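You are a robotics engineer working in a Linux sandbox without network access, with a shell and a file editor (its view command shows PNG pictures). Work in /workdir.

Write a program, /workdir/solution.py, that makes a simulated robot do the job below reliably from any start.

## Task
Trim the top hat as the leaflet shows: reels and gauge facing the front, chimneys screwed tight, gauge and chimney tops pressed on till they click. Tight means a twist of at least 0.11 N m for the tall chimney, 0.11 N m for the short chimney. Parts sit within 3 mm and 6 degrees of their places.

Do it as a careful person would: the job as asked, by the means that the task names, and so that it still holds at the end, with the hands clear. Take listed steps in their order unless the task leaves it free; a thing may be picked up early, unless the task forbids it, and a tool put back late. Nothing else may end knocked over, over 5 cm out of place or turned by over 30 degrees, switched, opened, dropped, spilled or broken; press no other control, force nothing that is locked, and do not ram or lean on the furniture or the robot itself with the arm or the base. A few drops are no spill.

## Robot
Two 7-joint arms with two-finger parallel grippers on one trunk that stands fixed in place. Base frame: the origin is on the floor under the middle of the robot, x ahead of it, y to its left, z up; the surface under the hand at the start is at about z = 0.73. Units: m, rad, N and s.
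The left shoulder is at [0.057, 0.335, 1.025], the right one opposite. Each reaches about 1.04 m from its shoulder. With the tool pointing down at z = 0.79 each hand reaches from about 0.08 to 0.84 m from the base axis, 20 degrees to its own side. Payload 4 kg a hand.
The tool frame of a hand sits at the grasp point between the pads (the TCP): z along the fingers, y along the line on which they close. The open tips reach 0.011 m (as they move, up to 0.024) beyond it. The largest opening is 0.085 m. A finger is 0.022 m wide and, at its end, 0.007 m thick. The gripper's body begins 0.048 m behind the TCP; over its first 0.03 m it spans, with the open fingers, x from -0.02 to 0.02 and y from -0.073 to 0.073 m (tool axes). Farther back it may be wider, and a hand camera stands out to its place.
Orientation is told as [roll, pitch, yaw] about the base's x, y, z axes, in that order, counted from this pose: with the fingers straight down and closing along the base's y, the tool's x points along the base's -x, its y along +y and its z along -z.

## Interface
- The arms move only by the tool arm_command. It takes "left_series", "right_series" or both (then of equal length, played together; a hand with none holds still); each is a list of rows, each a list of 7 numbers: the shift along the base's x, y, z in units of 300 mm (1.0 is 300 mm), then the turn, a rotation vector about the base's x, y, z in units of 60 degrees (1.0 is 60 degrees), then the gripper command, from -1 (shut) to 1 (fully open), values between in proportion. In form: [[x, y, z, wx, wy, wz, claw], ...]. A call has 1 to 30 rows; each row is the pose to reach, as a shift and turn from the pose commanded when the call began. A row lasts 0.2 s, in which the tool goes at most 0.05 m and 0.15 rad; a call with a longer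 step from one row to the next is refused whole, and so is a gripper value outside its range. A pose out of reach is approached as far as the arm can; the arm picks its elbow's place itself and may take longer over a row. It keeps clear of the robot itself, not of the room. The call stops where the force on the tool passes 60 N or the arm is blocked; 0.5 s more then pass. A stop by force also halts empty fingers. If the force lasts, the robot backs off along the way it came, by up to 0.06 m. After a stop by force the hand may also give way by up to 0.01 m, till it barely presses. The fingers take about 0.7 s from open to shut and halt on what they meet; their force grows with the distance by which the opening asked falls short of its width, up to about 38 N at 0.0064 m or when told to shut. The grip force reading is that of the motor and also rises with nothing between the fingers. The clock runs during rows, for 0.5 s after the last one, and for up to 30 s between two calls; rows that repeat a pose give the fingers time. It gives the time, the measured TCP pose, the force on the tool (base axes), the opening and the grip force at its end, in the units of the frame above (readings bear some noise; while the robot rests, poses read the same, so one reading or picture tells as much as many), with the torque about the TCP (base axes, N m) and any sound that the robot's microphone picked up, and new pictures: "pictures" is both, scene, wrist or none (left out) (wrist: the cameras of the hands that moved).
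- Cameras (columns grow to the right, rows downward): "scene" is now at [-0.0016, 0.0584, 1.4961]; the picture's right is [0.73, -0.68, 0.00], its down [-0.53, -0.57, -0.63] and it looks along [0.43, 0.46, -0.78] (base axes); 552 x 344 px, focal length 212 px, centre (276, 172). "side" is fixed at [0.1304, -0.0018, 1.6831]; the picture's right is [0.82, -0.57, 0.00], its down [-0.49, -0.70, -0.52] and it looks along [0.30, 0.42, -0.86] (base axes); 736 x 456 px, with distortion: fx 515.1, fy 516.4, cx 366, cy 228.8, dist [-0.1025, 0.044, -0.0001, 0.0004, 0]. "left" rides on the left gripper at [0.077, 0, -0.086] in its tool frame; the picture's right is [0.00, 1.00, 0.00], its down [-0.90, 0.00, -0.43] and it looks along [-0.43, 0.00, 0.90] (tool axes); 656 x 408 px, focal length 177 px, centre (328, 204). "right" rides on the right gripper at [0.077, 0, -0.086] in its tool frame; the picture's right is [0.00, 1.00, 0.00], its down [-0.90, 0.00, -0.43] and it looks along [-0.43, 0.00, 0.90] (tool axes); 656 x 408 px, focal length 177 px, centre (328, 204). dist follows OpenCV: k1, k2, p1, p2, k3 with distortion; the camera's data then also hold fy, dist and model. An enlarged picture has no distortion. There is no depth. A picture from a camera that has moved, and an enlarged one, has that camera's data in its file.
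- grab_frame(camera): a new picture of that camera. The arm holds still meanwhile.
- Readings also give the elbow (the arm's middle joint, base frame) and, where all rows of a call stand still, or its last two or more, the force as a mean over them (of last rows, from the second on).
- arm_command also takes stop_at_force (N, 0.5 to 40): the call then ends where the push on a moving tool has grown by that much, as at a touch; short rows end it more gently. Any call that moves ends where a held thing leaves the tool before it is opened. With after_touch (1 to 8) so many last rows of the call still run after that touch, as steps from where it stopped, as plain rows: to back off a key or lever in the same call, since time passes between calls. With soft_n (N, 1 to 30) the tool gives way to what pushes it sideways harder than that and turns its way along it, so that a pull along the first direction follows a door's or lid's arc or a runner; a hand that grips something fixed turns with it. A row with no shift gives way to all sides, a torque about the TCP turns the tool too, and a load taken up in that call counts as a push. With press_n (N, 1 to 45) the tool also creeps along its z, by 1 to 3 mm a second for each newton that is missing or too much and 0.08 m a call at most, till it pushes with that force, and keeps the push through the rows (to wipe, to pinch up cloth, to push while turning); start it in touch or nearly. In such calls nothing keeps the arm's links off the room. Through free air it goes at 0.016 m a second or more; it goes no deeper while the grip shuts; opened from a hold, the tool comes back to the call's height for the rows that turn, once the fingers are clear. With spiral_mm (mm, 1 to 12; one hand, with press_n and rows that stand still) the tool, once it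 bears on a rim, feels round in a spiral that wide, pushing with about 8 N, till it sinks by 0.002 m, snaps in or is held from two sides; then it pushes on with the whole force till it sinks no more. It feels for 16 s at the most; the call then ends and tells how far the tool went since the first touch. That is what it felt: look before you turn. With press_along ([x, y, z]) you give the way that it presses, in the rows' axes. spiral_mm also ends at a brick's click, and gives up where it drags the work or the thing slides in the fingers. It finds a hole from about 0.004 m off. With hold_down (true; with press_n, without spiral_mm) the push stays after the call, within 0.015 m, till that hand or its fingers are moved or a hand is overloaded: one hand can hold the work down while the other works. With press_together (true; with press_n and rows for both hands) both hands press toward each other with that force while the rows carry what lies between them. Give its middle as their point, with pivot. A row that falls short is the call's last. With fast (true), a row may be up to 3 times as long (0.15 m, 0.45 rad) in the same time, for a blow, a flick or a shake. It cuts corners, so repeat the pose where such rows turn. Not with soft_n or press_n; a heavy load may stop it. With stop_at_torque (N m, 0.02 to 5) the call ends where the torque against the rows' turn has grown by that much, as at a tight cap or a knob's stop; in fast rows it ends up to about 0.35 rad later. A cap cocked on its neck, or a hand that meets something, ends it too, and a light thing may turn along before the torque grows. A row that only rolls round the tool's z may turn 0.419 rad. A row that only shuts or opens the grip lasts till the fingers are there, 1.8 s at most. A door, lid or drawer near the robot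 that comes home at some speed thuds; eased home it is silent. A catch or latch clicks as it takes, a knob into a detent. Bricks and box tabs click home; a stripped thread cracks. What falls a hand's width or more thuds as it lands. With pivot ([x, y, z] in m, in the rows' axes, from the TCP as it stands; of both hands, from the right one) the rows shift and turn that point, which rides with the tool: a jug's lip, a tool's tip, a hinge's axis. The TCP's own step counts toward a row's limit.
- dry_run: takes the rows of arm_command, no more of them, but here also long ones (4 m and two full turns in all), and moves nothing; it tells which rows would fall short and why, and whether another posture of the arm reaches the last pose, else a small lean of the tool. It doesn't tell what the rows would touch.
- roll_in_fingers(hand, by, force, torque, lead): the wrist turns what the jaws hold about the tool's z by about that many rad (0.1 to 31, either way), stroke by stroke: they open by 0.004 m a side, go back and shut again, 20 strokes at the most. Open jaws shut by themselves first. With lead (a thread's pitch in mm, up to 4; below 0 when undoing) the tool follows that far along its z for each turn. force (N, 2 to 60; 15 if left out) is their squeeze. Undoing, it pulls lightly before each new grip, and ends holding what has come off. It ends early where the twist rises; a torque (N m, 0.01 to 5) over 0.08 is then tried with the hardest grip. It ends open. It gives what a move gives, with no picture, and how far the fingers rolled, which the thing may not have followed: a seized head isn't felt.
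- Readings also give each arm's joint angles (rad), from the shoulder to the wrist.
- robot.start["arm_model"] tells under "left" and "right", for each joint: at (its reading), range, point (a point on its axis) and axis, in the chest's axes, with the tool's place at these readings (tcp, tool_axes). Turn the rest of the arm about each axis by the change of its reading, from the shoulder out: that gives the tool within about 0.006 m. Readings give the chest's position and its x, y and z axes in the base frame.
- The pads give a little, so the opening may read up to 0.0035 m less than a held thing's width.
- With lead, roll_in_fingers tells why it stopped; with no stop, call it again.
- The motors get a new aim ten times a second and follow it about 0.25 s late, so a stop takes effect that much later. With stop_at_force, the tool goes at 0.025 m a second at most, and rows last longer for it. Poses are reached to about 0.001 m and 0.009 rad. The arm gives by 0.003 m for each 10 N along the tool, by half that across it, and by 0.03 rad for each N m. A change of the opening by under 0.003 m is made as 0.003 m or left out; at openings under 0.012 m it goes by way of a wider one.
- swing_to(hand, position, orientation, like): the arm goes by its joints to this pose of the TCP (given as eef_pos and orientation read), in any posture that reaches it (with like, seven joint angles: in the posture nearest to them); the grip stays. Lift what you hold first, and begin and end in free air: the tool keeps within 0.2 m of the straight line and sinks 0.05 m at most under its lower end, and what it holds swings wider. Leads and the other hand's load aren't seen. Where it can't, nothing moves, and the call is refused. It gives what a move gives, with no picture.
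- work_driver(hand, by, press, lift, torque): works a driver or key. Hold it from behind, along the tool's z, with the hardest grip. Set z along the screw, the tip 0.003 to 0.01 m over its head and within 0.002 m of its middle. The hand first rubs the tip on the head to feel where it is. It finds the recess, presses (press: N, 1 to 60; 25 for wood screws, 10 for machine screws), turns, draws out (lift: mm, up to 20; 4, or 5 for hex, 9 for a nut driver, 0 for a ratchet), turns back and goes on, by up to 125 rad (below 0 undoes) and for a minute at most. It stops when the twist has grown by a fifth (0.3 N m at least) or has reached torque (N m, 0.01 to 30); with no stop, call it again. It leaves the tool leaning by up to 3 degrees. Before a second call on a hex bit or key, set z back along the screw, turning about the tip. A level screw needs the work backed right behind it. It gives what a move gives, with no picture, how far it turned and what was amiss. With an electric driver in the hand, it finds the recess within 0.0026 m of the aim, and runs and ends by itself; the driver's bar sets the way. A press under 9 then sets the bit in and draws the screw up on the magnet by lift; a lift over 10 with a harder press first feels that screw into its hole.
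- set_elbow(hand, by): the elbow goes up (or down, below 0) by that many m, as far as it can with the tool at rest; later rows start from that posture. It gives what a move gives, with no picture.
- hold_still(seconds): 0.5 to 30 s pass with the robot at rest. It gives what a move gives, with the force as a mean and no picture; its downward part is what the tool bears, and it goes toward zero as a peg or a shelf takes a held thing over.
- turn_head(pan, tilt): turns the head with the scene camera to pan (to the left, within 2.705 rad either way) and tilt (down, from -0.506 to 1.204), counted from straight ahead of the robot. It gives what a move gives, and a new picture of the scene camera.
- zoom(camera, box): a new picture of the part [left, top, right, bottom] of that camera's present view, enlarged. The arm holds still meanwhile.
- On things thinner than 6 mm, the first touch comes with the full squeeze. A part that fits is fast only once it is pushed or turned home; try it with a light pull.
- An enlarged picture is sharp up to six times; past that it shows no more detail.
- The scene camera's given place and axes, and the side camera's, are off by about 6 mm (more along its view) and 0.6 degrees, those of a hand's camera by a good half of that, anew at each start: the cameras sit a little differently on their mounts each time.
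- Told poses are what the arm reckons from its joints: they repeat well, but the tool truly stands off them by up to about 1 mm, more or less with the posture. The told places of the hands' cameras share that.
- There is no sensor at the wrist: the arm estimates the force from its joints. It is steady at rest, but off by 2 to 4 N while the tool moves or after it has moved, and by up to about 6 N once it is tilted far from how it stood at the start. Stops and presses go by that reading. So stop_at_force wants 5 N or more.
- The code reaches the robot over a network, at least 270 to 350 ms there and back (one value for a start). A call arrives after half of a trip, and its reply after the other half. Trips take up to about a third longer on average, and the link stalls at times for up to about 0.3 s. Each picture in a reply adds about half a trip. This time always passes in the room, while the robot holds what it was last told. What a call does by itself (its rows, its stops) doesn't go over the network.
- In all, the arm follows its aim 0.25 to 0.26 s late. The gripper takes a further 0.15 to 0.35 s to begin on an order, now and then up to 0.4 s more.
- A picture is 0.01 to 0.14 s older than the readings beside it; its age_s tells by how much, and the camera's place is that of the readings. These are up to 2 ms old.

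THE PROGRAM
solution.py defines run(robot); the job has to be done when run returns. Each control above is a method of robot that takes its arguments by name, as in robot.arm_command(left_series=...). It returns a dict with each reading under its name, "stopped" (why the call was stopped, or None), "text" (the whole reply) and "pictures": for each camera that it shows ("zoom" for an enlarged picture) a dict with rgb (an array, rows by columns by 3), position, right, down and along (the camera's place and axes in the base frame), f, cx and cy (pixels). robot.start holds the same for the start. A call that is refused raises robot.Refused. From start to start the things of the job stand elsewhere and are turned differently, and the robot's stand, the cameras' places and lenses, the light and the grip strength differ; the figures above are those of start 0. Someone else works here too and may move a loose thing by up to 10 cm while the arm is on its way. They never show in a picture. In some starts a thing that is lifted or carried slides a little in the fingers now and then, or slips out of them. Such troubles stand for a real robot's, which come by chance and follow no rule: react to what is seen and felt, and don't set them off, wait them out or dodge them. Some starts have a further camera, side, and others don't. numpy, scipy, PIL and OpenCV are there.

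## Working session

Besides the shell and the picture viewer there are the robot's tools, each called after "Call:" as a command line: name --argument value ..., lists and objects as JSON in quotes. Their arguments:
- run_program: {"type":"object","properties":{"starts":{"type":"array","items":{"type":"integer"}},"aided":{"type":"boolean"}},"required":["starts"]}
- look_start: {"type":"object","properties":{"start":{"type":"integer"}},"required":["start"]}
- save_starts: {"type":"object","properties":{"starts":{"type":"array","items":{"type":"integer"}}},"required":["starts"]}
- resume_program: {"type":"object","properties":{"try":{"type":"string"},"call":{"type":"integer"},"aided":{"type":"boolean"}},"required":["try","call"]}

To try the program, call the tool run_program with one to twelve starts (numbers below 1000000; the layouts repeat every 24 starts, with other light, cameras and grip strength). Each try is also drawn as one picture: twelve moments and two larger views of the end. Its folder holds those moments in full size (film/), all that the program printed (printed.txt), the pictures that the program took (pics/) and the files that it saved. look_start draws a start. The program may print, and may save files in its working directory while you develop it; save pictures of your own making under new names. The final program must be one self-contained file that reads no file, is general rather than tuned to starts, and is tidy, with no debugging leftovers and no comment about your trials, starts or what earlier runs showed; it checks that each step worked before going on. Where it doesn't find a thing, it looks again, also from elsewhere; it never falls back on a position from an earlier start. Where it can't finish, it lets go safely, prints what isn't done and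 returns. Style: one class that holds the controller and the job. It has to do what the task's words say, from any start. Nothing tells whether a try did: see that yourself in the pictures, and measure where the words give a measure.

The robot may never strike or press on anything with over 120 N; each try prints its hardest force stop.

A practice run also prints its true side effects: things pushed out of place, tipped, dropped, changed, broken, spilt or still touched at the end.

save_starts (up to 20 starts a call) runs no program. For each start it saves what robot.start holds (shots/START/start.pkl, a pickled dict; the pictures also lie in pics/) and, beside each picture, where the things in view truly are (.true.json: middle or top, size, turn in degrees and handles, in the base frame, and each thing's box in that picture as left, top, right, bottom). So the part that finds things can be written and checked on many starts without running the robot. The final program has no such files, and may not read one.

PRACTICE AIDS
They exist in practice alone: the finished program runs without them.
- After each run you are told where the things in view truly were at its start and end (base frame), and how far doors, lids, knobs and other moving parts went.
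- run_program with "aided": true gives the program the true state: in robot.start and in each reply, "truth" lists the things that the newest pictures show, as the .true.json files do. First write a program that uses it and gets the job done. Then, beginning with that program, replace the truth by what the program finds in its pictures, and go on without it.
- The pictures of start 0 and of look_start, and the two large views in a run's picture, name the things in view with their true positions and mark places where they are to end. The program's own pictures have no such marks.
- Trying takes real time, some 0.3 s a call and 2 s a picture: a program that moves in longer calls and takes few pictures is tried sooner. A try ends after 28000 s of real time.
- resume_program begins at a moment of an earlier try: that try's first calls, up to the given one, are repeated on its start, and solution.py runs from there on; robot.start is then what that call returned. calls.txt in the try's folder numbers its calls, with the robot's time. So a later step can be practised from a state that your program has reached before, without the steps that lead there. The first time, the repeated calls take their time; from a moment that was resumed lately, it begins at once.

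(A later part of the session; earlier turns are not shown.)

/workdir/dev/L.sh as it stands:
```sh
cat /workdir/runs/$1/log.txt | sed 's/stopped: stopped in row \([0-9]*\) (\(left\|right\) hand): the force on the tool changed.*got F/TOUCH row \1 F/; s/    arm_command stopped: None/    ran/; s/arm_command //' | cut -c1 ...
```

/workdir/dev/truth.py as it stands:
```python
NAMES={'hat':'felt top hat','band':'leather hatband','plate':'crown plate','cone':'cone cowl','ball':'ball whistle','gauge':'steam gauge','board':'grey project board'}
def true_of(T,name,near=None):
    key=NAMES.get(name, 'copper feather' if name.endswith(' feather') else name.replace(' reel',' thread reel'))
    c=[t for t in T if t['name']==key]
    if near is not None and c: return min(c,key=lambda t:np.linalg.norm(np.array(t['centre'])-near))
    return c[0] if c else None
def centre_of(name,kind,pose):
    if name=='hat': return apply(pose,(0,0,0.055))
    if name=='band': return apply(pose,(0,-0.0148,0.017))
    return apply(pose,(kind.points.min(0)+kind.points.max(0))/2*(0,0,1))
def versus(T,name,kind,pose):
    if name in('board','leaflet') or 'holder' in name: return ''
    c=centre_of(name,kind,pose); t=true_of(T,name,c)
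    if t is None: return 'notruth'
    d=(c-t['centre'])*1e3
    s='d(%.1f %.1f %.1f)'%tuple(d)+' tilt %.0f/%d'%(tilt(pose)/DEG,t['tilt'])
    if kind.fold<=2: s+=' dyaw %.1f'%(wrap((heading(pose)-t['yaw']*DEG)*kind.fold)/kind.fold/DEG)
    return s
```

```bash
cd /workdir; echo == 13;  sh dev/L.sh 046_start13 190 | grep -v "ref v\|  found\|  grip\|locate.*plate True" | sed -n '/SCREW short/,$p'; echo == 15; sh dev/L.sh 046_start15 250 | grep "winds\|TROUBLE\|PLAN\|REVIEW\|dragged"
```

```text
== 13
[240|566] SCREW short chimney
[243|572]   locate v86 short chimney True 0.74 0.74 0.69 moved [-1.9 -1.   0. ] -0.3 err 
[339|795]   winds 118/27.3/1 118/26.9/3 118/26.9/2 118/26.9/3 118/27.3/1 118/27.9/2 118/26.9/5 118/26.9/2 118/26.9/4 12/27.9/-0 12/27.9/2 12/27.9/2 12/27.5/0 12/26.9/-0 12/26.9/2 12/26.9/2 1
[339|795]   screwed True lean 30  hat None
[339|795] BRING tall chimney
[339|795] PLAN tall chimney left lean 30/30 w 26.0  0.1s
[341|800]   locate v109 tall chimney True 0.86 0.86 moved [0.4 0.4 0. ] 0.0 err 
[348|814]   inhand v111  None
[349|814]   locate v112 hat True 0.59 0.59 0.82 moved [0.  0.6 0. ] -0.1 err 
[351|822]     TOUCH row 4 F [-0.4  0.6 -0.4] 
[354|825]   inhand v113  None
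[355|825]   locate v114 hat True 0.55 0.55 0.84 moved [-0.2  0.1  0. ] -0.0 err 
[357|834]     TOUCH row 6 F [-1.1  0.8 -0.6] 
[359|835]   inhand v115  None
[361|842]     TOUCH row 6 F [-0.5 -1.2 -1.3] 
[363|844]   inhand v116  None
[365|851]     TOUCH row 6 F [ 0.  -0.3 -0.4] 
[367|852]   inhand v117  None
[369|858]     TOUCH row 6 F [-0.9  1.   0.2] 
[372|861]   inhand v118  None
[373|861]   locate v119 hat True 0.56 0.55 0.84 moved [0.4 0.  0. ] 0.0 err 
[375|869]     TOUCH row 6 F [-1.   0.4  0.5] 
[377|870]   inhand v120  None
[379|877]     TOUCH row 6 F [ 0.3 -1.3 -1.4] 
[381|878]   inhand v121  None
[383|886]     TOUCH row 6 F [ 2.5 -0.4 -0.8] 
[384|887] TROUBLE the tall chimney won't go onto its place
[387|895]   inhand v122 SLID [-2.  -1.3 -4.5] None
[389|903]   put: above goal [ 0.7 -0.7  0.3]
[391|906] BRING tall chimney
[391|906] PLAN tall chimney left lean 30/30 w 26.0  0.1s
[393|909]   locate v123 tall chimney True 0.79 0.78 moved [-3.4  0.7  0. ] 0.0 err 
[400|924]   inhand v125  None
[401|924]   locate v126 hat True 0.59 0.59 0.83 moved [-0.3 -0.2  0. ] -0.1 err 
[403|935]   put: above goal [-0.4 -0.2  2.6]
[406|938]   locate v127 hat True 0.61 0.61 0.93 moved [0.3 0.9 0. ] 0.9 err 
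[406|938]   seating v127 tall chimney True 0.67 0.66 0.48 
[406|938] SCREW tall chimney
[408|943]   locate v128 tall chimney True 0.50 0.50 0.31 moved [-1.1 -1.   0. ] 0.4 err 
[498|1137]   winds 88/25.2/2 88/25.2/0 89/25.2/1 88/25.6/-2 88/25.6/0 89/25.6/2 89/25.6/0 88/25.2/-2 89/25.2/-1 88/25.2/2 88/25.2/-0 89/25.2/-1 12/25.2/-1 12/25.2/-2 12/25.2/-2 12/25.2/-1 12
[498|1137]   screwed True lean 30  hat None
[498|1137] BRING cone
[498|1137] SLIDE plate
[507|1155]   dragged plate  to goal [1.  2.7 6.3]
[507|1155]   hat 
[507|1155] SLIDE plate
[516|1171]   dragged plate  to goal [0.4 0.7 0.4]
[516|1171]   hat 
[516|1171] BRING cone
[516|1171] PLAN cone left lean 15/15 w 34.0  0.1s
[518|1176]   locate v143 cone True 0.92 0.92 moved [ 0.8 -0.2  0. ] 0.0 err 
[525|1188]   inhand v145  None
[526|1188]   locate v146 tall chimney True 0.59 0.59 0.32 moved [-0.2  0.9  0. ] 0.1 err 
[528|1195]     TOUCH row 6 F [ 0.2 -0.2 -0.6] 
[531|1198]   inhand v147  None
[532|1198]   locate v148 tall chimney True 0.59 0.59 0.36 moved [-0.2 -0.2  0. ] -0.1 err 
[534|1205]     TOUCH row 6 F [1.  1.3 1. ] 
[536|1207]   inhand v149  None
[538|1212]   put: above goal [ 1.3 -1.1  0. ]
[541|1214]   locate v150 tall chimney True 0.57 0.57 0.39 moved [-0.3  0.3  0. ] 0.3 err 
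[541|1214]   seating v150 cone True 0.71 0.71 0.44 
[541|1214] PRESS cone
[543|1217]   locate v151 cone True 0.61 0.61 0.26 moved [-0.1  0.3  0. ] 0.1 err 
[549|1227]     ran F [-2.6  0.4 13.3] ['heard: snap']
[550|1229]   pressed lean 19 True
[550|1229] BRING ball
[550|1229] PLAN ball left lean 15/15 w 22.0  0.0s
[552|1232]   locate v152 ball True 0.28 0.29 moved [0.1 1.1 0. ] -0.0 err 
[559|1243]   inhand v154  None
[560|1243]   locate v155 short chimney True 0.55 0.55 0.55 moved [-1.7 -1.3  0. ] 0.1 err 
[562|1250]     TOUCH row 6 F [ 0.8 -0.2 -0.6] 
[565|1252]   inhand v156  None
[566|1252]   locate v157 short chimney True 0.55 0.55 0.57 moved [-0.  -0.7  0. ] -0.0 err 
[570|1262]   put: above goal [ 0.7 -0.6  2.4]
[573|1265]   locate v158 short chimney True 0.52 0.52 0.55 moved [0.1 0.3 0. ] 0.1 err 
[573|1265]   seating v158 ball True 0.12 0.68 0.67 
[573|1265] PRESS ball
[575|1268]   locate v159 ball True 0.52 0.52 0.09 moved [-0.8  0.5  0. ] -0.1 err 
[589|1290] TROUBLE the ball doesn't click
[589|1290]   pressed lean 18 False
[589|1290] PRESS ball
[591|1292]   locate v160 ball True 0.51 0.51 0.04 moved [ 0.2 -0.4  0. ] 0.0 err 
[605|1314] TROUBLE the ball doesn't click
[605|1314]   pressed lean 18 False
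[605|1314] PRESS ball
[607|1315]   locate v161 ball True 0.51 0.51 0.05 moved [-0.3  0.1  0. ] -0.2 err 
[621|1337]     stopped: stopped in row 3 (left hand): the arm was blocked (hand on something outside); the commanded pose is now the measured one F [-3.4  0.1  1.7] 
[628|1348] TROUBLE the ball doesn't click
[628|1348]   pressed lean 19 False
[628|1348] TROUBLE the ball doesn't click
[630|1357] swing left [-1.84  0.48 -1.85  1.68  0.46  1.6   0.04] psi 44
== 15
[54|173] PLAN band left lean 40/40 w 3.0 (stop) 1.2s
[63|200]   dragged band  to goal [ 1.3 -0.8  0. ]
[63|200] PLAN band left lean 30/30 w 3.0 (stop) 0.3s
[72|223]   dragged band  to goal [-3.4 -1.   1.6]
[72|223] PLAN band left lean 20/20 w 56.7  0.0s
[87|258] PLAN red reel left lean 15/15 w 27.5  0.1s
[102|288] PLAN yellow reel left lean 0/0 w 27.5  0.9s
[117|316] PLAN green reel left lean 0/0 w 27.5  0.8s
[132|344] PLAN blue reel left lean 0/0 w 27.5  0.9s
[153|380] PLAN purple reel left lean 0/0 w 27.5  1.2s
[174|417] PLAN plate left lean 10/10 w 20.0  0.2s
[189|447] PLAN short chimney left lean 29/60 w 26.0  0.1s
[290|672]   winds 97/28.0/5 96/26.7/3 96/27.6/1 96/28.0/4 97/26.7/2 96/27.6/6 96/28.0/5 97/26.7/2 97/27.6/2 96/28.0/5 96/26.7/4 12/27.6/2 12/27.6/4 12/27.6/6 12/27.6/6 8!/27.6/-0 12/28.0/2 4!/27.6/1 11/26.7/1 1!/26.7/1 5!/26.7/1 -0!/26.7/0
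[290|672] PLAN tall chimney left lean 15/15 w 27.5  0.1s
[382|871]   winds 96/25.2/3 96/25.2/5 97/25.6/2 97/25.6/3 96/25.2/2 96/24.8/2 97/25.6/4 96/25.2/2 96/25.2/2 96/25.6/3 96/25.2/3 12/25.2/4 2!/25.2/2 12/25.2/2 12/25.2/2 12/25.2/2 0!/25.2/2 4!/25.2/1 1!/25.2/5
[391|888]   dragged plate  to goal [-0.   0.8  1.1]
[391|888] PLAN cone left lean 15/15 w 34.0  0.1s
[416|933] PLAN ball left lean 15/15 w 22.0  0.0s
[455|995] PLAN gauge right lean 29/60 w 38.0 (stop) 1.1s
[486|1062] PLAN gauge right lean 0/0 w 14.0 (stop) 0.9s
[501|1092] PLAN gauge right lean 20/20 w 14.0  0.2s
[534|1158] PLAN right feather right lean 20/20 w 2.4  0.0s
[550|1189] PLAN left feather right lean 0/0 w 2.4 (stop) 0.4s
[564|1220] PLAN left feather left lean 40/40 w 2.4  0.1s
[589|1274]   dragged short chimney  to goal [ 0.4 -0.1 -4.3]
```

```bash
cd /workdir; wc -l src/*.py; cat dev/build.sh; cat dev/L.sh; ls; ls runs 2>/dev/null | tail -20
```

```text
    93 src/s1_geom.py
   179 src/s2_solid.py
   110 src/s3_kit.py
   129 src/s4_motion.py
   221 src/s5_see.py
   217 src/s6_find.py
  1034 src/s7_job.py
  1983 total
#!/bin/sh
cd /workdir; cat src/s*.py > solution.py
if [ $# -gt 0 ]; then cat dev/truth.py dev/log.py >> solution.py; for f in "$@"; do [ "$f" = log ] || cat dev/$f.py >> solution.py; done; fi
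python3 -c "compile(open('solution.py').read(),'s','exec')"
cat /workdir/runs/$1/log.txt | sed 's/stopped: stopped in row \([0-9]*\) (\(left\|right\) hand): the force on the tool changed.*got F/TOUCH row \1 F/; s/    arm_command stopped: None/    ran/; s/arm_command //' | cut -c1-${2:-170}
dev
pics
runs
shots
solution.py
src
src_bak27
src_bak32
src_bak38
src_bak39
src_bak40
src_bak41
src_bak43
start0
039_start35
040_start28
040_start29
040_start34
040_start35
041_start52
041_start53
041_start54
041_start59
042_start73
042_start74
042_start76
042_start79
043_start73
044_start73
045_start73
046_start12
046_start13
046_start14
046_start15
```

```bash
cd /workdir; cat src/s1*.py src/s4*.py
```

```text
"""Trims the top hat as its leaflet shows, with two arms and their hand cameras."""
import contextlib
import functools
import itertools
from types import SimpleNamespace as Record

import cv2
import numpy as np
from scipy.spatial.transform import Rotation

MM = 1e-3
DEG = np.pi / 180
X, Y, Z = np.eye(3)
FINGERS_DOWN = np.diag([-1.0, 1.0, -1.0, 1.0])


# ---------------------------------------------------------------- rigid motions (4 x 4 matrices)

def shift(*vector):
    pose = np.eye(4)
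    pose[:3, 3] = np.ravel(vector)
    return pose


def turn(rotvec, about=(0, 0, 0)):
    pose = np.eye(4)
    pose[:3, :3] = Rotation.from_rotvec(rotvec).as_matrix()
    pose[:3, 3] = about - pose[:3, :3] @ about
    return pose


def inverse(pose):
    return np.linalg.inv(pose)


def apply(pose, points):
    return np.asarray(points) @ pose[:3, :3].T + pose[:3, 3]


def unit(vector):
    return vector / (np.linalg.norm(vector, axis=-1, keepdims=True) + 1e-12)


def wrap(angle):
    return (angle + np.pi) % (2 * np.pi) - np.pi


def heading(pose):
    return np.arctan2(pose[1, 0], pose[0, 0])


def tilt(pose):
    return np.arccos(np.clip(pose[2, 2], -1, 1))


def flat_pose(x, y, z, yaw=0.0):
    return shift(x, y, z) @ turn(Z * yaw)


def levelled(pose, height):
    return flat_pose(*pose[:2, 3], height, heading(pose))


def difference(start, end):
    """Shift and rotation vector, in the base's axes, that lead from one pose to another."""
    return end[:3, 3] - start[:3, 3], Rotation.from_matrix(end[:3, :3] @ start[:3, :3].T).as_rotvec()


def nudge(pose, step):
    """The pose shifted by step[:3] and turned about its own origin by step[3:]."""
    return shift(step[:3]) @ turn(step[3:], pose[:3, 3]) @ pose


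def between(start, end, share):
    return nudge(start, np.concatenate(difference(start, end)) * share)


def line(start, end):
    """Poses from start to end, at most 15 mm and 0.1 rad apart."""
    move, spin = difference(start, end)
    count = int(max(np.linalg.norm(move) / 0.015, np.linalg.norm(spin) / 0.1)) + 2
    return [between(start, end, share) for share in np.linspace(0, 1, count)]


def raised(pose, height):
    return shift(0, 0, height) @ pose


def backed(pose, length):
    """A tool pose drawn back along its fingers."""
    return pose @ shift(0, 0, -length)


# ---------------------------------------------------------------- arm and hand

UPPER_ARM, FOREARM, WRIST = 0.4208, 0.3143, 0.3095
SHORTEST, LONGEST, SWIVEL = 0.26, 0.727, 45 * DEG
SHOULDERS = {"left": np.array([0.06, 0.33, 1.025]), "right": np.array([0.06, -0.33, 1.025])}
SIDES = {"left": 1, "right": -1}
PARKED = [-1.95, 0.5, -1.95, 1.73, 0.45, 1.62, 0.0]
CAMERA = shift(0.077, 0, -0.086) @ turn(Y * -25.5 * DEG) @ turn(Z * 90 * DEG)
HAND_BODY = [box((-30, 30), (-42, 42), (-100, -80)), box((-56, -30), (-17, 17), (-117, -81)),
             rod(45, -380, -100, None), box((30, 97), (-21, 21), (-120, -80)), box((30, 85), (-45, 45), (-200, -145))]


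@functools.cache
def hand_solids(width):
    """Fingers and palm in the tool's frame, at an opening in whole mm."""
    half, tip = width / 2, np.interp(width, (28, 50, 76, 85), (24, 21.4, 14.5, 11))
    out, back = (np.interp(width, (0, 27, 85), values) for values in ((63, 67, 71), (-62, -70, -88)))
    sideways = turn(unit(X + Y + Z) * 120 * DEG)
    finger = [box((-11, 11), (half, half + 7), (tip - 37.5, tip)),
              box((-7.5, 7.5), (half + 7, half + 13), (tip - 38, tip - 6)),
              slab([(half + 2, tip - 38), (half + 28, tip - 38), (half + 31, tip - 48), (out, back + 5),
                    (out - 6, back - 10), (30, -95), (12, -70)], -14, 14, None, sideways),
              slab([(half + 8, tip - 45), (half + 20, tip - 45), (20, -85), (8, -75)], -19.5, 19.5, None, sideways)]
    return [*finger, *placed(finger, at(0, 0, 0, 180)), box((-20, 20), (-25, 25), (-80, -48))]


@functools.cache
def hand_points(width, spacing):
    solids = hand_solids(width)
    return np.concatenate([skin(solids[0:2] + solids[4:6], spacing), skin(solids[2:4] + solids[6:], 2 * spacing),
                           skin(HAND_BODY, 0.022)])


@functools.cache
def hand_corners(width):
    return np.concatenate([apply(s.frame, [(*corner, z) for corner in s.corners for z in s.z])
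                           for s in hand_solids(width) + HAND_BODY if not s.round])


def elbow_circle(hand, poses):
    """The wrist, and the middle and the upward and outward radii of the circle on which the elbow can lie."""
    wrist = poses[..., :3, 3] - WRIST * poses[..., :3, 2] - SHOULDERS[hand]
    stretch = np.linalg.norm(wrist, axis=-1, keepdims=True)
    out = wrist / stretch
    along = np.minimum((UPPER_ARM ** 2 + stretch ** 2 - FOREARM ** 2) / (2 * stretch), UPPER_ARM)
    up = unit(Z - out * out[..., 2:]) * np.sqrt(UPPER_ARM ** 2 - along ** 2)
    return wrist, out * along, up, np.cross(up, out) * SIDES[hand]


def arm_state(hand, poses):
    """Stretch (shoulder to wrist), wrist bend and spin of the hand for tool poses, with the elbow swung out."""
    axis, side = poses[..., :3, 2], poses[..., :3, 0]
    wrist, middle, up, aside = elbow_circle(hand, poses)
    forearm = unit(wrist - middle - up * np.cos(SWIVEL) - aside * np.sin(SWIVEL))
    cosine = np.sum(forearm * axis, -1)
    outward = unit(forearm - axis * cosine[..., None])
    spin = np.arctan2(np.sum(np.cross(outward, side) * axis, -1), np.sum(outward * side, -1))
    return np.linalg.norm(wrist, axis=-1), np.arccos(np.clip(cosine, -1, 1)), spin


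def strain(hand, poses, leeway=0.0):
    """How awkward tool poses are for the arm; infinite where it can't take them. Plans keep the leeway in hand."""
    stretch, bend, spin = arm_state(hand, poses)
    lean = np.arccos(np.clip(-poses[..., 2, 2], -1, 1))
    wrist = poses[..., :3, 3] - WRIST * poses[..., :3, 2]
    spare = [(LONGEST - stretch) / 0.004, (stretch - SHORTEST) / 0.012, (bend - 0.45) / 0.08, (1.95 - bend) / 0.08,
             (2.55 - abs(spin)) / 0.2, (63 * DEG - lean) / 0.1, (np.hypot(wrist[..., 0], wrist[..., 1]) - 0.2) / 0.01,
             (wrist[..., 0] - 0.08) / 0.015]
    cost = ((lean / 45 / DEG) ** 2 + (np.maximum(stretch - 0.69, 0) / 0.04) ** 2
            + (np.maximum(0.32 - stretch, 0) / 0.06) ** 2 + (spin / 3) ** 4 + 2 * np.maximum(-poses[..., 2, 0], 0))
    return np.where(np.min(spare, 0) > -leeway, cost, np.inf)


def within_reach(hand, pose):
    """The pose, shifted level toward or away from the shoulder as far as the arm needs."""
    wrist = pose[:3, 3] - WRIST * pose[:3, 2] - SHOULDERS[hand]
    level = wrist * (1, 1, 0)
    length = np.clip(np.linalg.norm(wrist), SHORTEST + MM, LONGEST - MM)
    return shift(unit(level) * np.sqrt(max(length ** 2 - wrist[2] ** 2, 0)) - level) @ pose


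def toward_arm(hand, point, angle=0.0):
    """The level direction from a point to the hand's shoulder, turned by an angle."""
    return apply(turn(Z * angle), unit((SHOULDERS[hand] - point) * (1, 1, 0)))


def with_spin(hand, pose, spin):
    return pose @ turn(Z * (spin - arm_state(hand, pose)[2]))


def arc(hand, start, end, spin):
    """Poses from start to end on which wrist, tool axis and spin all change evenly."""
    wrists = [pose[:3, 3] - WRIST * pose[:3, 2] for pose in (start, end)]
    normal = np.cross(start[:3, 2], end[:3, 2])
    swing = unit(normal) * np.arctan2(np.linalg.norm(normal), start[:3, 2] @ end[:3, 2])
    last_spin = arm_state(hand, end)[2]
    extent = np.linalg.norm(wrists[1] - wrists[0]) + WRIST * np.linalg.norm(swing)
    poses = []
    for share in np.linspace(0, 1, int(max(extent / 0.02, abs(last_spin - spin) / 0.2)) + 2):
        pose = turn(swing * share) @ start
        pose[:3, 3] = wrists[0] + (wrists[1] - wrists[0]) * share + WRIST * pose[:3, 2]
        poses.append(with_spin(hand, within_reach(hand, pose), spin + (last_spin - spin) * share))
    return poses


def paced(poses, speed, rate):
    """Poses 0.2 s apart along a path, at most at that speed and turning rate, easing in and out."""
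    steps = [difference(a, b) for a, b in zip(poses, poses[1:])]
    cost = np.cumsum([0] + [max(np.linalg.norm(d) / speed, np.linalg.norm(w) / rate, 1e-9) / 0.2
                            for d, w in steps])
    count = int(np.ceil(cost[-1] + 1)) if cost[-1] > 0.5 else 1
    weights = np.ones(count)
    weights[[0, -1]] = 0.5
    rows = []
    for mark in np.cumsum(weights) / weights.sum() * cost[-1]:
        i = min(np.searchsorted(cost, mark), len(cost) - 1)
        rows.append(between(poses[i - 1], poses[i], (mark - cost[i - 1]) / (cost[i] - cost[i - 1])))
    return rows


def leaning(lean, azimuth, yaw):
    """A tool orientation whose wrist leans toward the azimuth."""
    return turn(lean * np.array([-np.sin(azimuth), np.cos(azimuth), 0])) @ turn(Z * yaw) @ FINGERS_DOWN


ATTITUDES = np.array([leaning(lean * DEG, azimuth * DEG, yaw * DEG) for lean in range(0, 61, 10)
                      for azimuth in (range(0, 360, 20) if lean else [0]) for yaw in range(0, 360, 20)])
```

```bash
cd /workdir; sed -n 1,520p src/s7*.py
```

```text
# ---------------------------------------------------------------- the controller and the job

GAP = 5 * MM
LEAD, THREAD, NIP, BEARING, TWIST = 1.25 * MM / (2 * np.pi), 3.85 * MM, 12 * DEG, 0.7 * MM, 0.3
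FEELING = [np.zeros(3)] * 2 + [1.6 * MM * polar(1, angle)[:3, 0] for angle in (0, 180, 60, 240, 120, 300)]
ASIDE = [np.zeros(3)] + [polar(radius, angle)[:3, 3] for radius in (25, 50, 80) for angle in range(0, 360, 45)]
DOUBTFUL, SEEN, LIKELY, SURE = 0.33, 0.36, 0.47, 0.57


class Trouble(Exception):
    """A step didn't work out."""


class Impasse(Trouble):
    """A step didn't work out, and trying it again won't help."""


class HatTrimmer:
    def __init__(self, robot):
        self.robot, self.reply = robot, robot.start
        self.lens = {hand: robot.start["pictures"][hand] for hand in SHOULDERS}
        self.mount = {hand: inverse(self.tool(hand)) @ camera_pose(self.lens[hand]) for hand in SHOULDERS}
        self.opening = {hand: self.width(hand) for hand in SHOULDERS}
        self.things, self.on_hat, self.done, self.calibrated, self.balked = {}, ["hat"], [], [], []
        self.hand, self.held, self.last_seen, self.home = None, None, {}, None
        self.tight, self.mistakes, self.examined, self.snapped, self.settled = [], [], [], False, False

    # ------------------------------------------------------------ moving

    def call(self, name, **arguments):
        try:
            reply = getattr(self.robot, name)(**arguments)
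        except self.robot.Refused as refusal:
            raise Trouble(f"the robot refused {name}: {refusal}") from None
        if "left_eef_pos" in reply:
            self.reply = reply
        self.snapped |= any(word in str(reply.get("heard")) for word in ("snap", "click"))
        return reply

    def tool(self, hand=None):
        hand = hand or self.hand
        pose = shift(self.reply[hand + "_eef_pos"])
        pose[:3, :3] = Rotation.from_euler("xyz", self.reply[hand + "_orientation"]).as_matrix()
        return pose @ FINGERS_DOWN

    def width(self, hand=None):
        return self.reply[(hand or self.hand) + "_gripper_width"]

    def spin(self):
        joint = self.reply[self.hand + "_joint angles"][6] * SIDES[self.hand]
        return joint + wrap(arm_state(self.hand, self.tool())[2] - joint)

    def swivel(self):
        """How far the elbow is swung outward from its highest place."""
        _, middle, up, aside = elbow_circle(self.hand, self.tool())
        elbow = self.reply[self.hand + "_elbow"] - SHOULDERS[self.hand] - middle
        return np.arctan2(elbow @ aside, elbow @ up)

    def mind_elbow(self, roll=0.0):
        """Keeps the elbow swung out, which keeps the wrist bent; rolling the hand will drag it along."""
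        drift, swivel = 0.25 * roll * SIDES[self.hand], self.swivel()
        up = elbow_circle(self.hand, self.tool())[2]
        if swivel > 0 and up[2] > 0.1 and not 18 * DEG < swivel + drift < 85 * DEG:
            wanted = np.clip(SWIVEL - 0.6 * drift, 20 * DEG, 85 * DEG)
            self.call("set_elbow", hand=self.hand, by=round(up[2] * (np.cos(wanted) - np.cos(swivel)), 4))

    def play(self, poses, **options):
        """Runs the tool through poses 0.2 s apart; tells whether it got to the last one."""
        claw = float(np.clip(self.opening[self.hand] / 0.0425 - 1, -1, 1))
        for first in range(0, len(poses), 30):
            steps = [difference(self.tool(), pose) for pose in poses[first:first + 30]]
            rows = [[*(move / 0.3), *(spin / 60 / DEG), claw] for move, spin in steps]
            reply = self.call("arm_command", **{self.hand + "_series": np.round(rows, 6).tolist()}, **options)
            if self.held and self.width() < max(self.held.width - 6 * MM, 0.3 * self.held.width):
                self.lose_hold()
            if reply["stopped"] or "out of reach" in reply["text"]:
                return False
        return True

    def move(self, goal, speed=0.15, **options):
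        return self.play(paced([self.tool(), goal], speed, 0.6), **options)

    def grip(self, opening):
        self.opening[self.hand] = opening
        self.play([self.tool()])
        return self.width()

    def lose_hold(self):
        name, self.held = self.held.name, None
        self.forget(name, self.tool()[:3, 3])
        raise Trouble(f"the {name} slipped out of the fingers")

    def body(self):
        """Points on the hand and on what it holds, in the tool's frame."""
        if self.held:
            load = apply(self.held.pose, self.things[self.held.name].shape.points)
            return np.concatenate([hand_points(round(self.held.width / MM), 8 * MM), load])
        return hand_points(round(max(self.opening[self.hand], self.width()) / MM), 8 * MM)

    def slack(self, path, points, solids):
        """By how much a path keeps the room it should; it may be tighter near its ends."""
        ends = [clearance(apply(pose, points), solids) for pose in (path[0], path[-1])]
        along = np.cumsum([0] + [np.linalg.norm(a[:3, 3] - b[:3, 3]) for a, b in zip(path, path[1:])])
        wanted = np.minimum(*(end - 0.3 * abs(end) + 0.08 * way for end, way in zip(ends, (along, along[-1] - along))))
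        return min(clearance(apply(pose, points), solids, 0.012) - min(want, 0.012) for pose, want in zip(path, wanted))

    def climb(self, pose, level, shifts, points, solids):
        """The pose lifted to a level, and drawn aside by one of the shifts if there is something over it."""
        if level <= pose[2, 3]:
            return pose
        tops = [within_reach(self.hand, shift(way + (level - pose[2, 3]) * Z) @ pose) for way in shifts]
        if len(tops) == 1:
            return tops[0]
        return first_clear(tops, lambda top: min(self.slack(line(pose, top), points, solids),
                                                 clearance(apply(top, points), solids) - 0.012))[0]

    def travel(self, goal, *barriers):
        """Goes to a pose by the lowest path that is clear of everything known."""
        start, points, solids = self.tool(), self.body(), [*self.solids(self.held and self.held.name), *barriers]
        lowest = BOARD_TOP + 0.05 + max(pose[2, 3] - apply(pose, points)[:, 2].min() for pose in (start, goal))
        lowest *= np.linalg.norm((goal - start)[:2, 3]) > 0.06
        levels = [lowest, *max(start[2, 3], goal[2, 3], lowest) + np.array([0, 20, 45, 75, 110, 150, 200, 260]) * MM]

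        def paths():
            for shifts, level in itertools.product((ASIDE[:1], ASIDE), levels):
                a, b = (self.climb(pose, level, shifts, points, solids) for pose in (start, goal))
                yield line(start, a)[:-1] + arc(self.hand, a, b, self.spin()) + line(b, goal)[1:]

        path, slack = first_clear(paths(), lambda path: self.slack(path, points, solids))
        if slack < -8 * MM:
            raise Trouble("no clear way for the hand")
        self.mind_elbow(arm_state(self.hand, goal)[2] - self.spin())
        arrived = self.play(paced(path, 0.13 if self.held else 0.2, 0.66))
        self.mind_elbow()
        if not arrived and not (self.near(goal, 0.04, 0.5) and self.move(goal)):
            self.balked.append(goal)
            raise Trouble("the arm didn't get to its goal")

    def near(self, pose, length, angle):
        move, spin = difference(self.tool(), pose)
        return np.linalg.norm(move) < length and np.linalg.norm(spin) < angle

    def well_posed(self):
        return self.swivel() > 10 * DEG and self.reply[self.hand + "_joint angles"][1] > 0.1

    def park(self):
        """Takes the hand aside, in the posture from which all of the table is in reach."""
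        spot = shift(SHOULDERS[self.hand] * (1, 1.5, 1) + (0.25, 0, 0.08)) @ FINGERS_DOWN
        pose = with_spin(self.hand, spot, np.clip(self.spin(), -1.5, 1.5))
        if not self.near(pose, 0.02, 0.2) and (self.well_posed() or self.tool()[2, 3] < 1.0):
            self.travel(pose)
        if not self.well_posed():
            angles = Rotation.from_matrix((with_spin(self.hand, spot, 0.0) @ FINGERS_DOWN)[:3, :3]).as_euler("xyz")
            self.call("swing_to", hand=self.hand, position=spot[:3, 3].tolist(), orientation=angles.tolist(), like=PARKED)

    def use(self, hand):
        """Makes a hand the working one, with the other out of its way."""
        if hand != self.hand:
            self.hand = next(other for other in SHOULDERS if other != hand)
            self.park()
            self.hand = hand
        if not self.well_posed():
            self.park()

    # ------------------------------------------------------------ what is where

    def note(self, name, kind, pose, entry=0.0):
        self.things[name] = Record(shape=kind, pose=pose, entry=entry)

    def forget(self, name, point):
        del self.things[name]
        self.last_seen[name] = point

    def solids(self, *without):
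        if "board" not in self.things:
            return [box((-2000, 2000), (-2000, 2000), (0, 1000))]
        return [solid for name, thing in self.things.items() if name not in without
                for solid in placed(thing.shape.solids, thing.pose)]

    def mates(self, name):
        """The things that stay with a thing: the rest of the hat, or the holder in which it stands."""
        thing = self.things[name]
        if name in self.on_hat:
            return [other for other in self.on_hat if other != name]
        return [other for other, stand in self.things.items()
                if stand.shape is thing.shape.holder and np.linalg.norm((stand.pose - thing.pose)[:3, 3]) < 4 * MM]

    def update(self, name, pose):
        """Takes a new pose for a thing and its mates."""
        step = pose @ inverse(self.things[name].pose)
        for other in [name, *self.mates(name)]:
            self.things[other].pose = step @ self.things[other].pose

    def where(self, place):
        return self.things[place.carrier].pose @ place.pose

    def nearest_hand(self, point):
        return min(self.calibrated or SHOULDERS,
                   key=lambda hand: np.linalg.norm(SHOULDERS[hand] - point) - 0.12 * (hand == self.hand))

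    # ------------------------------------------------------------ looking

    def picture(self, points, margin):
        """An enlarged picture by the working hand's camera that takes in the points."""
        lens, mount = self.lens[self.hand], self.mount[self.hand]
        q = apply(inverse(self.tool() @ mount), np.reshape(points, (-1, 3)))
        depth = np.maximum(q[:, 2:], 0.05)
        size = np.array(lens["rgb"].shape[1::-1])
        low, high = (np.clip((lens["cx"], lens["cy"]) + lens["f"] * (q[:, :2] + side * margin) / depth, 0, size)
                     for side in (-1, 1))
        low, high = low.min(0), high.max(0)
        half = size / 2 * np.clip(np.max((high - low) / size), 0.22, 0.9)
        middle = np.clip((low + high) / 2, half, size - half)
        reply = self.call("zoom", camera=self.hand, box=np.round([*(middle - half), *(middle + half)], 1).tolist())
        screens = placed(hand_solids(round(self.width() / MM)), self.tool())
        return make_view(reply["pictures"]["zoom"], self.tool() @ mount, screens)

    def view_from(self, eye, spots, radius=0.05):
        """Brings the camera as near to `eye` as the arm allows, with the spots and what is round them in view."""
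        poses, points, solids = ATTITUDES.copy(), self.body(), [*self.solids(), HEADROOM]
        marks = np.concatenate([spot + grid(radius, radius) for spot in np.reshape(spots, (-1, 3))])
        for _ in range(14):
            poses[:, :3, 3] = eye - poses[:, :3, :3] @ CAMERA[:3, 3]
            rays = unit(marks - eye) @ (poses @ CAMERA)[:, :3, :3]
            across, down = (np.arctan2(rays[..., k], rays[..., 2]) / DEG for k in (0, 1))
            outside = np.maximum(np.maximum(abs(across) - 50, abs(down + 17) - 25), 0)
            cost = (strain(self.hand, poses) + np.minimum(outside, 20).mean(1) / 2
                    + 0.3 * abs(arm_state(self.hand, poses)[2] - self.spin()))
            for k in np.argsort(cost)[:12]:
                if cost[k] < 7 and clearance(apply(poses[k], points), solids, 0.03) >= 0.025:
                    return self.travel(poses[k].copy(), HEADROOM)
            level = (eye - SHOULDERS[self.hand]) * (1, 1, 0)
            eye = eye + unit(level) * np.clip(0.45 - np.linalg.norm(level), -0.03, 0.03) + 0.01 * Z
        raise Trouble("no place to look from")

    def find_hat(self):
        """Picks out likely hats in wide pictures and lets a hand's camera confirm one."""
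        pictures = list(self.robot.start["pictures"].items())
        pictures = [picture for name, picture in pictures if name != "side"]
        for pan in (None, 0.0, 0.7, -0.7):
            if pan is not None:
                pictures = list(self.call("turn_head", pan=pan, tilt=0.9)["pictures"].values())
            for pose in likely_hats([make_view(picture, camera_pose(picture)) for picture in pictures]):
                top = apply(pose, 0.09 * Z)
                self.use(self.nearest_hand(top))
                views = [self.look_down(top, 0.13)]
                pose, _ = track(views, HAT.solids[:3], [pose], 0.04, 3 * MM, LYING_FLAT)
                poses = [pose @ at(0, 0, 0, yaw) for yaw in range(0, 360, 3)]
                pose, studs = track(views, HAT.solids[3:], poses, 3 * MM, MM, LYING_FLAT)
                pose, share = fit_pose(views, HAT.solids, pose, LYING_FLAT)
                if min(share, studs) > SEEN:
                    self.note("hat", HAT, pose)
                    self.note("board", BOARD, pose)
                    self.home = pose
                    return
        raise Trouble("the hat is nowhere to be seen")

    def calibrate(self):
        """Finds how the hand's camera truly sits, from the crown seen with the wrist turned three ways."""
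        hat, views, tools = self.things["hat"].pose, [], []
        top = apply(hat, 0.09 * Z)
        azimuth = np.arctan2(*toward_arm(self.hand, top)[1::-1])
        for spin in np.array([-2.0, 0.0, 2.0]) * (1 if self.spin() < 0 else -1):
            poses = [with_spin(self.hand, backed(shift(top) @ leaning(lean * DEG, azimuth, 0), 0.09), spin)
                     for lean in range(0, 50, 5)]
            poses = [pose for pose in poses if arm_state(self.hand, pose)[0] < 0.7
                     and clearance(apply(pose, self.body()), self.solids()) > 0.012]
            if poses:
                self.travel(poses[0])
                views.append(self.picture(top, 0.1))
                tools.append(self.tool())
        mount = self.mount[self.hand]
        step, share = fit_edges(views, HAT.solids, lambda x: (nudge(hat, x[:6]), [t @ nudge(mount, x[6:]) for t in tools]),
                                [*LYING_FLAT, *[4 * MM] * 3, *[0.5 * DEG] * 3], reaches=(20, 14, 9, 6, 4, 2.5, 1.5, 1.5))
        if len(views) < 2 or share < SEEN:
            self.review()
            raise Trouble("the hand's camera can't be calibrated")
        self.mount[self.hand] = nudge(mount, step[6:])
        self.update("hat", nudge(hat, step[:6]))
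        self.calibrated.append(self.hand)

    def find_card(self):
        """Finds the leaflet, which stands behind the hat and in the arms' way."""
        board = self.things["board"].pose
        poses = [board @ at(x, y, -9, yaw) for x in range(-200, 201, 100) for y in (200, 300) for yaw in range(-18, 19, 3)]
        for aside in (0, 0.15, -0.15):
            self.view_from(apply(board, (aside, -0.1, 0.38)), apply(board, (0, 0.2, 0.05)), 0.1)
            view = self.picture(apply(board, (0, 0.25, 0.12)), 0.3)
            pose, share = track([view], CARD.solids[:1], poses, 0.055, 0.005, 2 * LYING_FLAT, self.solids("board"))
            if share > SEEN:
                return self.note("leaflet", CARD, pose)
        raise Trouble("the leaflet can't be made out")

    def look_over(self, spots, eyes, height, margin):
        """Pictures of spots on the table from over other spots."""
        views = []
        for eye in eyes:
            near = [spot for spot in spots if np.linalg.norm(spot - eye) < 0.34]
            with contextlib.suppress(Trouble):
                self.use(self.nearest_hand(np.mean(spots, 0)))
                self.view_from(eye + height * Z, near, 0.6 * margin)
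                views += [self.picture(spot + 0.015 * Z, margin) for spot in near]
        return views

    def beside(self, spot):
        """Two spots from over which the nearer arm gets differing views of a spot."""
        hand = self.nearest_hand(spot)
        return [spot + 0.11 * toward_arm(hand, spot, angle) for angle in (-1.2, 1.2)]

    def floor(self, points):
        """The height of what lies under the points."""
        floors = [("board", 0), ("hat", 0), ("hat", 2)] + [("plate", 0)] * ("plate" in self.on_hat)
        height = np.full(len(points), TABLE)
        for name, index in floors:
            solid, = placed(self.things[name].shape.solids[index:index + 1], self.things[name].pose)
            level = np.column_stack([points[:, :2], np.full(len(points), solid.middle[2])])
            height = np.where(distance(solid, level) < 0, solid.frame[2, 3] + solid.z[1], height)
        return height

    def is_free(self, kind, pose, standing):
        """Whether a part seen at that pose would be clear of all that is known, and not an old mistake."""
        middle = apply(pose, kind.mark)
        others = self.solids(*(name for name in KIT if standing and KIT[name] is kind.holder))
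        return (clearance(apply(pose, kind.points), others) > -4 * MM
                and clearance(middle[None], self.solids("board", "hat")) > 5 * MM
                and not any(kind is old and np.linalg.norm(middle - point) < 0.008 for old, point in self.mistakes))

    def missing(self, kind=None):
        return [name for name in KIT if name not in self.things and (kind is None or KIT[name] is kind)]

    def accept(self, views, sightings, least):
        """Adds missing things from the best of the sightings."""
        for share, kind, pose, standing in best_first(sightings):
            names = self.missing(kind)
            if share > least and names and self.is_free(kind, pose, standing):
                name = reel_name(views, pose, self.solids("board")) if kind is REEL else names[0]
                if name in names:
                    self.note(name, kind, pose, kind.holder.solids[0].z[1] if standing else 0.0)
                    if standing and clearance(pose[None, :3, 3], self.solids(name, "board")) > 8 * MM:
                        for holder in self.missing(kind.holder)[:1]:
                            self.note(holder, kind.holder, pose)

    def identify(self, views, spots, radius, least):
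        """Adds the missing things that the pictures show round the spots; returns the doubtful sightings."""
        if not views:
            return []
        if self.missing(BAND):
            self.accept(views, band_sightings(views, spots, self.solids("board")), LIKELY)
        points = np.unique(np.round(np.concatenate([spot + grid(radius, 0.004) for spot in spots]) / 0.004), axis=0) * 0.004
        points[:, 2] = self.floor(points)
        points = points[np.min([distance(solid, points + 0.012 * Z) for solid in self.solids("board")], 0) > 0.005]
        points = points[distance(TABLE_TOP, apply(inverse(self.things["board"].pose), points)) < 0]
        sightings = []
        for finder, most, ways in ((busy_spots, 24, [False]), (busy_spots, 12, [False]), (busy_spots, 10, [True]),
                                   (gleaming_spots, 4, [False, True])):
            for mark, lying in itertools.product(finder(views, points, self.solids("board"), most), ways):
                kinds = {id(KIT[name]): KIT[name] for name in self.missing()
                         if name != "band" and (name == "ball") == (finder is gleaming_spots)}
                if kinds and clearance(mark[None] + 0.012 * Z, self.solids("board", "hat")) > 0.006:
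                    found = [self.settle(*sighting) for sighting in
                             part_sightings(views, kinds.values(), mark, lying, self.solids("board"))]
                    self.accept(views, [sighting for sighting in found if len(sighting[1].grasps)], SURE)
                    sightings += found
        self.accept(views, sightings, least)
        return [sighting for sighting in best_first(sightings) if sighting[0] > DOUBTFUL]

    def settle(self, share, kind, pose, standing):
        """A sighting, with its pose set flat on what lies under it if it is nearly so."""
        flat = levelled(pose, self.floor(pose[None, :3, 3])[0])
        if tilt(pose) < 2.5 * DEG and abs(flat[2, 3] - pose[2, 3]) < 4 * MM:
            pose = flat
        return share, kind, pose, standing

    def look_into(self, doubts):
        """Takes a closer look where a part may have been seen; returns the sightings that are still in doubt."""
        left, limit = [], len(self.examined) + 5
        for _, kind, pose, standing in doubts:
            spot = apply(pose, kind.mark) * (1, 1, 0) + BOARD_TOP * Z
            if (self.missing(kind) and self.is_free(kind, pose, standing) and len(self.examined) < limit
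                    and all(np.linalg.norm(spot - other) > 0.03 for other in self.examined)):
                self.examined.append(spot)
                left += self.identify(self.look_over([spot], self.beside(spot), 0.24, 0.08), [spot], 0.04, LIKELY)
        return left

    def survey(self, names):
        """Looks for parts where they were last seen, then all over the table; doubtful sightings count last."""
        def on_board(marks):
            return apply(self.things["board"].pose, np.array([(x, y, 0) for x, y in marks]) * MM)

        lost = [self.last_seen[name] * (1, 1, 0) + BOARD_TOP * Z for name in names if name in self.last_seen]
        rounds = [([spot], [spot + polar(120, angle)[:3, 3] for angle in (60, 180, 300)]) for spot in lost]
        rounds += [(on_board(spots), on_board(eyes)) for eyes, spots in SURVEY]
        rounds += [([spot], self.beside(spot)) for spot in on_board(PATCHES)]
        doubts, self.examined = [], []
        for spots, eyes in rounds:
            views, known = self.look_over(spots, eyes, 0.3, 0.14), 0
            while known < len(self.things):
                sightings, known = self.identify(views, spots, 0.15, SURE), len(self.things)
                doubts += self.look_into(sightings)
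                if all(name in self.things for name in names):
                    return
        self.accept([], [sighting for sighting in doubts if len(sighting[1].grasps)], SEEN)

    def screens(self, *without):
        """All that can hide a thing from the camera, but for those named."""
        held = self.held
        load = placed(self.things[held.name].shape.solids, self.tool() @ held.pose) if held else []
        return self.solids("board", held and held.name, *without) + load

    def locate(self, name, view, radius=0.012, swing=5 * DEG, about=None):
        """Finds a thing and its mates anew near their known pose; tells whether they are there."""
        thing, mates, step = self.things[name], self.mates(name), max(1.5 * MM, radius / 25)
        kind, known, upright = thing.shape, thing.pose, tilt(thing.pose) < DEG
        solids = placed(self.solids(*(set(self.things) - set(mates))), inverse(known)) + kind.solids
        swing = 0.0 if upright and kind.fold > 2 and not mates else swing
        poses = turned(known, apply(known, kind.mark) if about is None else about, swing, solids, step)
        spread, screens = LYING_FLAT if upright else LYING_ANYHOW, self.screens(name, *mates)
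        fits = [fit_pose([view], solids, known, spread, screens),
                track([view], solids, poses, radius, step, spread, screens)]
        shares = [share if mates else max(share, evidence([view], kind, pose, share, screens)) for pose, share in fits]
        if max(shares) < SEEN:
            return False
        jump = min(np.linalg.norm((fits[1][0] - known)[:3, 3]), 0.025)
        pose = fits[int(shares[0] < SEEN or shares[1] > shares[0] + 0.03 + 4 * jump)][0]
        if kind is GAUGE and tilt(pose) > 60 * DEG:
            pose, _ = fit_pose([view], solids, stem_found([view], pose, screens), spread, screens)
        self.update(name, levelled(pose, known[2, 3]) if upright else pose)
        if mates:
            pose, share = fit_pose([view], kind.solids, thing.pose, LYING_FLAT / 6, self.screens(name), (2.5, 1.5, 1.5))
            if share > LIKELY:
                self.update(name, levelled(pose, known[2, 3]))
        return True

    def home_in(self, place, view):
        """Corrects the band's pose by the very peg or tube that is to take a part; tells whether that is seen."""
        known = self.things["band"].pose
        own = [solid for solid in BAND.solids if np.linalg.norm((solid.frame - place.pose)[:2, 3]) < MM]
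        screens = self.screens("band") + placed(BAND.solids[:1], known)
        poses = turned(known, known[:3, 3], 3.5 * DEG, own, 0.6 * MM)
        pose, share = track([view], own, poses, 4 * MM, 0.6 * MM, LYING_FLAT * (0.25, 0.25, 1, 1, 1, 0.01), screens)
        if share > LIKELY:
            self.update("band", levelled(pose, known[2, 3]))
        return share > LIKELY

    def look_down(self, spot, margin):
        self.view_from(spot + 0.12 * toward_arm(self.hand, spot) + 0.3 * Z, spot, 0.13)
        return self.picture(spot, margin)

    def spot_hat(self):
        self.locate("hat", self.look_down(apply(self.things["hat"].pose, 0.09 * Z), 0.22), 0.11, 30 * DEG)

    def review(self):
        """Finds the hat anew, and the board if that has gone with it; tells whether they have been moved."""
        hat, board = self.things["hat"].pose, self.things["board"].pose
        self.spot_hat()
        if self.hat_is_at(hat):
            return False
        step = self.things["hat"].pose @ inverse(hat)
        self.home, self.settled = step @ self.home, False
        loose = [name for name in self.things if name in KIT and name not in (*self.on_hat, self.held and self.held.name)]
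        if loose:
            solids = placed(self.solids(*(set(self.things) - set(loose))), inverse(board))
            spot = np.median([self.things[name].pose[:3, 3] for name in loose], 0)
            view = self.look_down((spot + apply(step, spot)) / 2, 0.22)
            (_, stayed), (pose, went) = (
                track([view], solids, turned(pose, pose[:3, 3], 2 * DEG, solids, 2 * MM), 6 * MM, 2 * MM, LYING_FLAT,
                      self.screens(*loose)) for pose in (board, step @ board))
            for name in ("board", *loose) if went > stayed else ():
                self.things[name].pose = levelled(pose, BOARD_TOP) @ inverse(board) @ self.things[name].pose
        return True

    def rule_out_move(self):
        """For when a thing isn't seen at its place: makes sure that the hat is still at its own."""
        tool = self.tool()
        if self.review():
            raise Trouble("the hat has been moved")
        self.travel(tool)

    def look_at(self, name, margin=0.02):
        thing = self.things[name]
        return self.picture(apply(thing.pose, thing.shape.points), margin)

    def look_in_hand(self):
        """Measures how the held part sits in the fingers at the first clear look; later, whether it has slid."""
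        held, mount = self.held, self.mount[self.hand]
        kind, pose, others = self.things[held.name].shape, self.tool() @ held.pose, self.solids(held.name, "board")
        shown = ~hidden(others, apply(pose, (held.imprint or kind).points), (self.tool() @ mount)[:3, 3], -MM)
        if shown.mean() < 0.7:
            return
        view = self.picture(apply(pose, kind.points), 0.012)
        if held.imprint:
            view.camera, view.screens = mount, hand_solids(round(self.width() / MM))
            marks = Record(points=held.imprint.points[shown], grain=held.imprint.grain[shown])
            held.pose = follow(view, kind, marks, held.pose, 12 * MM * Z)
            return
        if kind.fold > 2:
            seen, share = fit_pose([view], kind.solids, pose, LYING_FLAT / 3, others, REACHES[1:])
            if share > LIKELY:
                pose = between(pose, seen, 0.5)
                held.pose = inverse(self.tool()) @ pose
        held.imprint = imprint(view, kind, pose)

    # ------------------------------------------------------------ planning

    def ease(self, hand, kind, pose, entry):
        """What each grasp of a part at that pose costs the arm; infinite if it is out of reach."""
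        tools = pose @ kind.grasps
        cost = strain(hand, tools) + kind.costs[:, None] + 0.4 * (hand != self.hand) + 4 * (hand not in self.calibrated)
        cost += 0.3 * (strain(hand, raised(tools, entry + 0.02)) + strain(hand, backed(tools, 0.06)))
        cost[abs(tools[..., 2, 1]) > 0.3] = np.inf
        floor = apply(pose, kind.points)[:, 2].min()
        for width in np.unique(kind.widths):
            these = kind.widths == width
            lowest = np.min(tools[these][..., 2, :3] @ hand_corners(round((width + 2 * GAP) / MM)).T, -1)
            cost[these] += np.where(lowest + tools[these][..., 2, 3] > floor + 1.5 * MM, 0, np.inf)
        for failed in self.balked:
            alike = np.einsum("...ij,ij->...", tools[..., :3, :3], failed[:3, :3]) > 2.85
            cost[alike & (np.linalg.norm(tools[..., :3, 3] - failed[:3, 3], axis=-1) < 0.1)] += 6
        return cost
```

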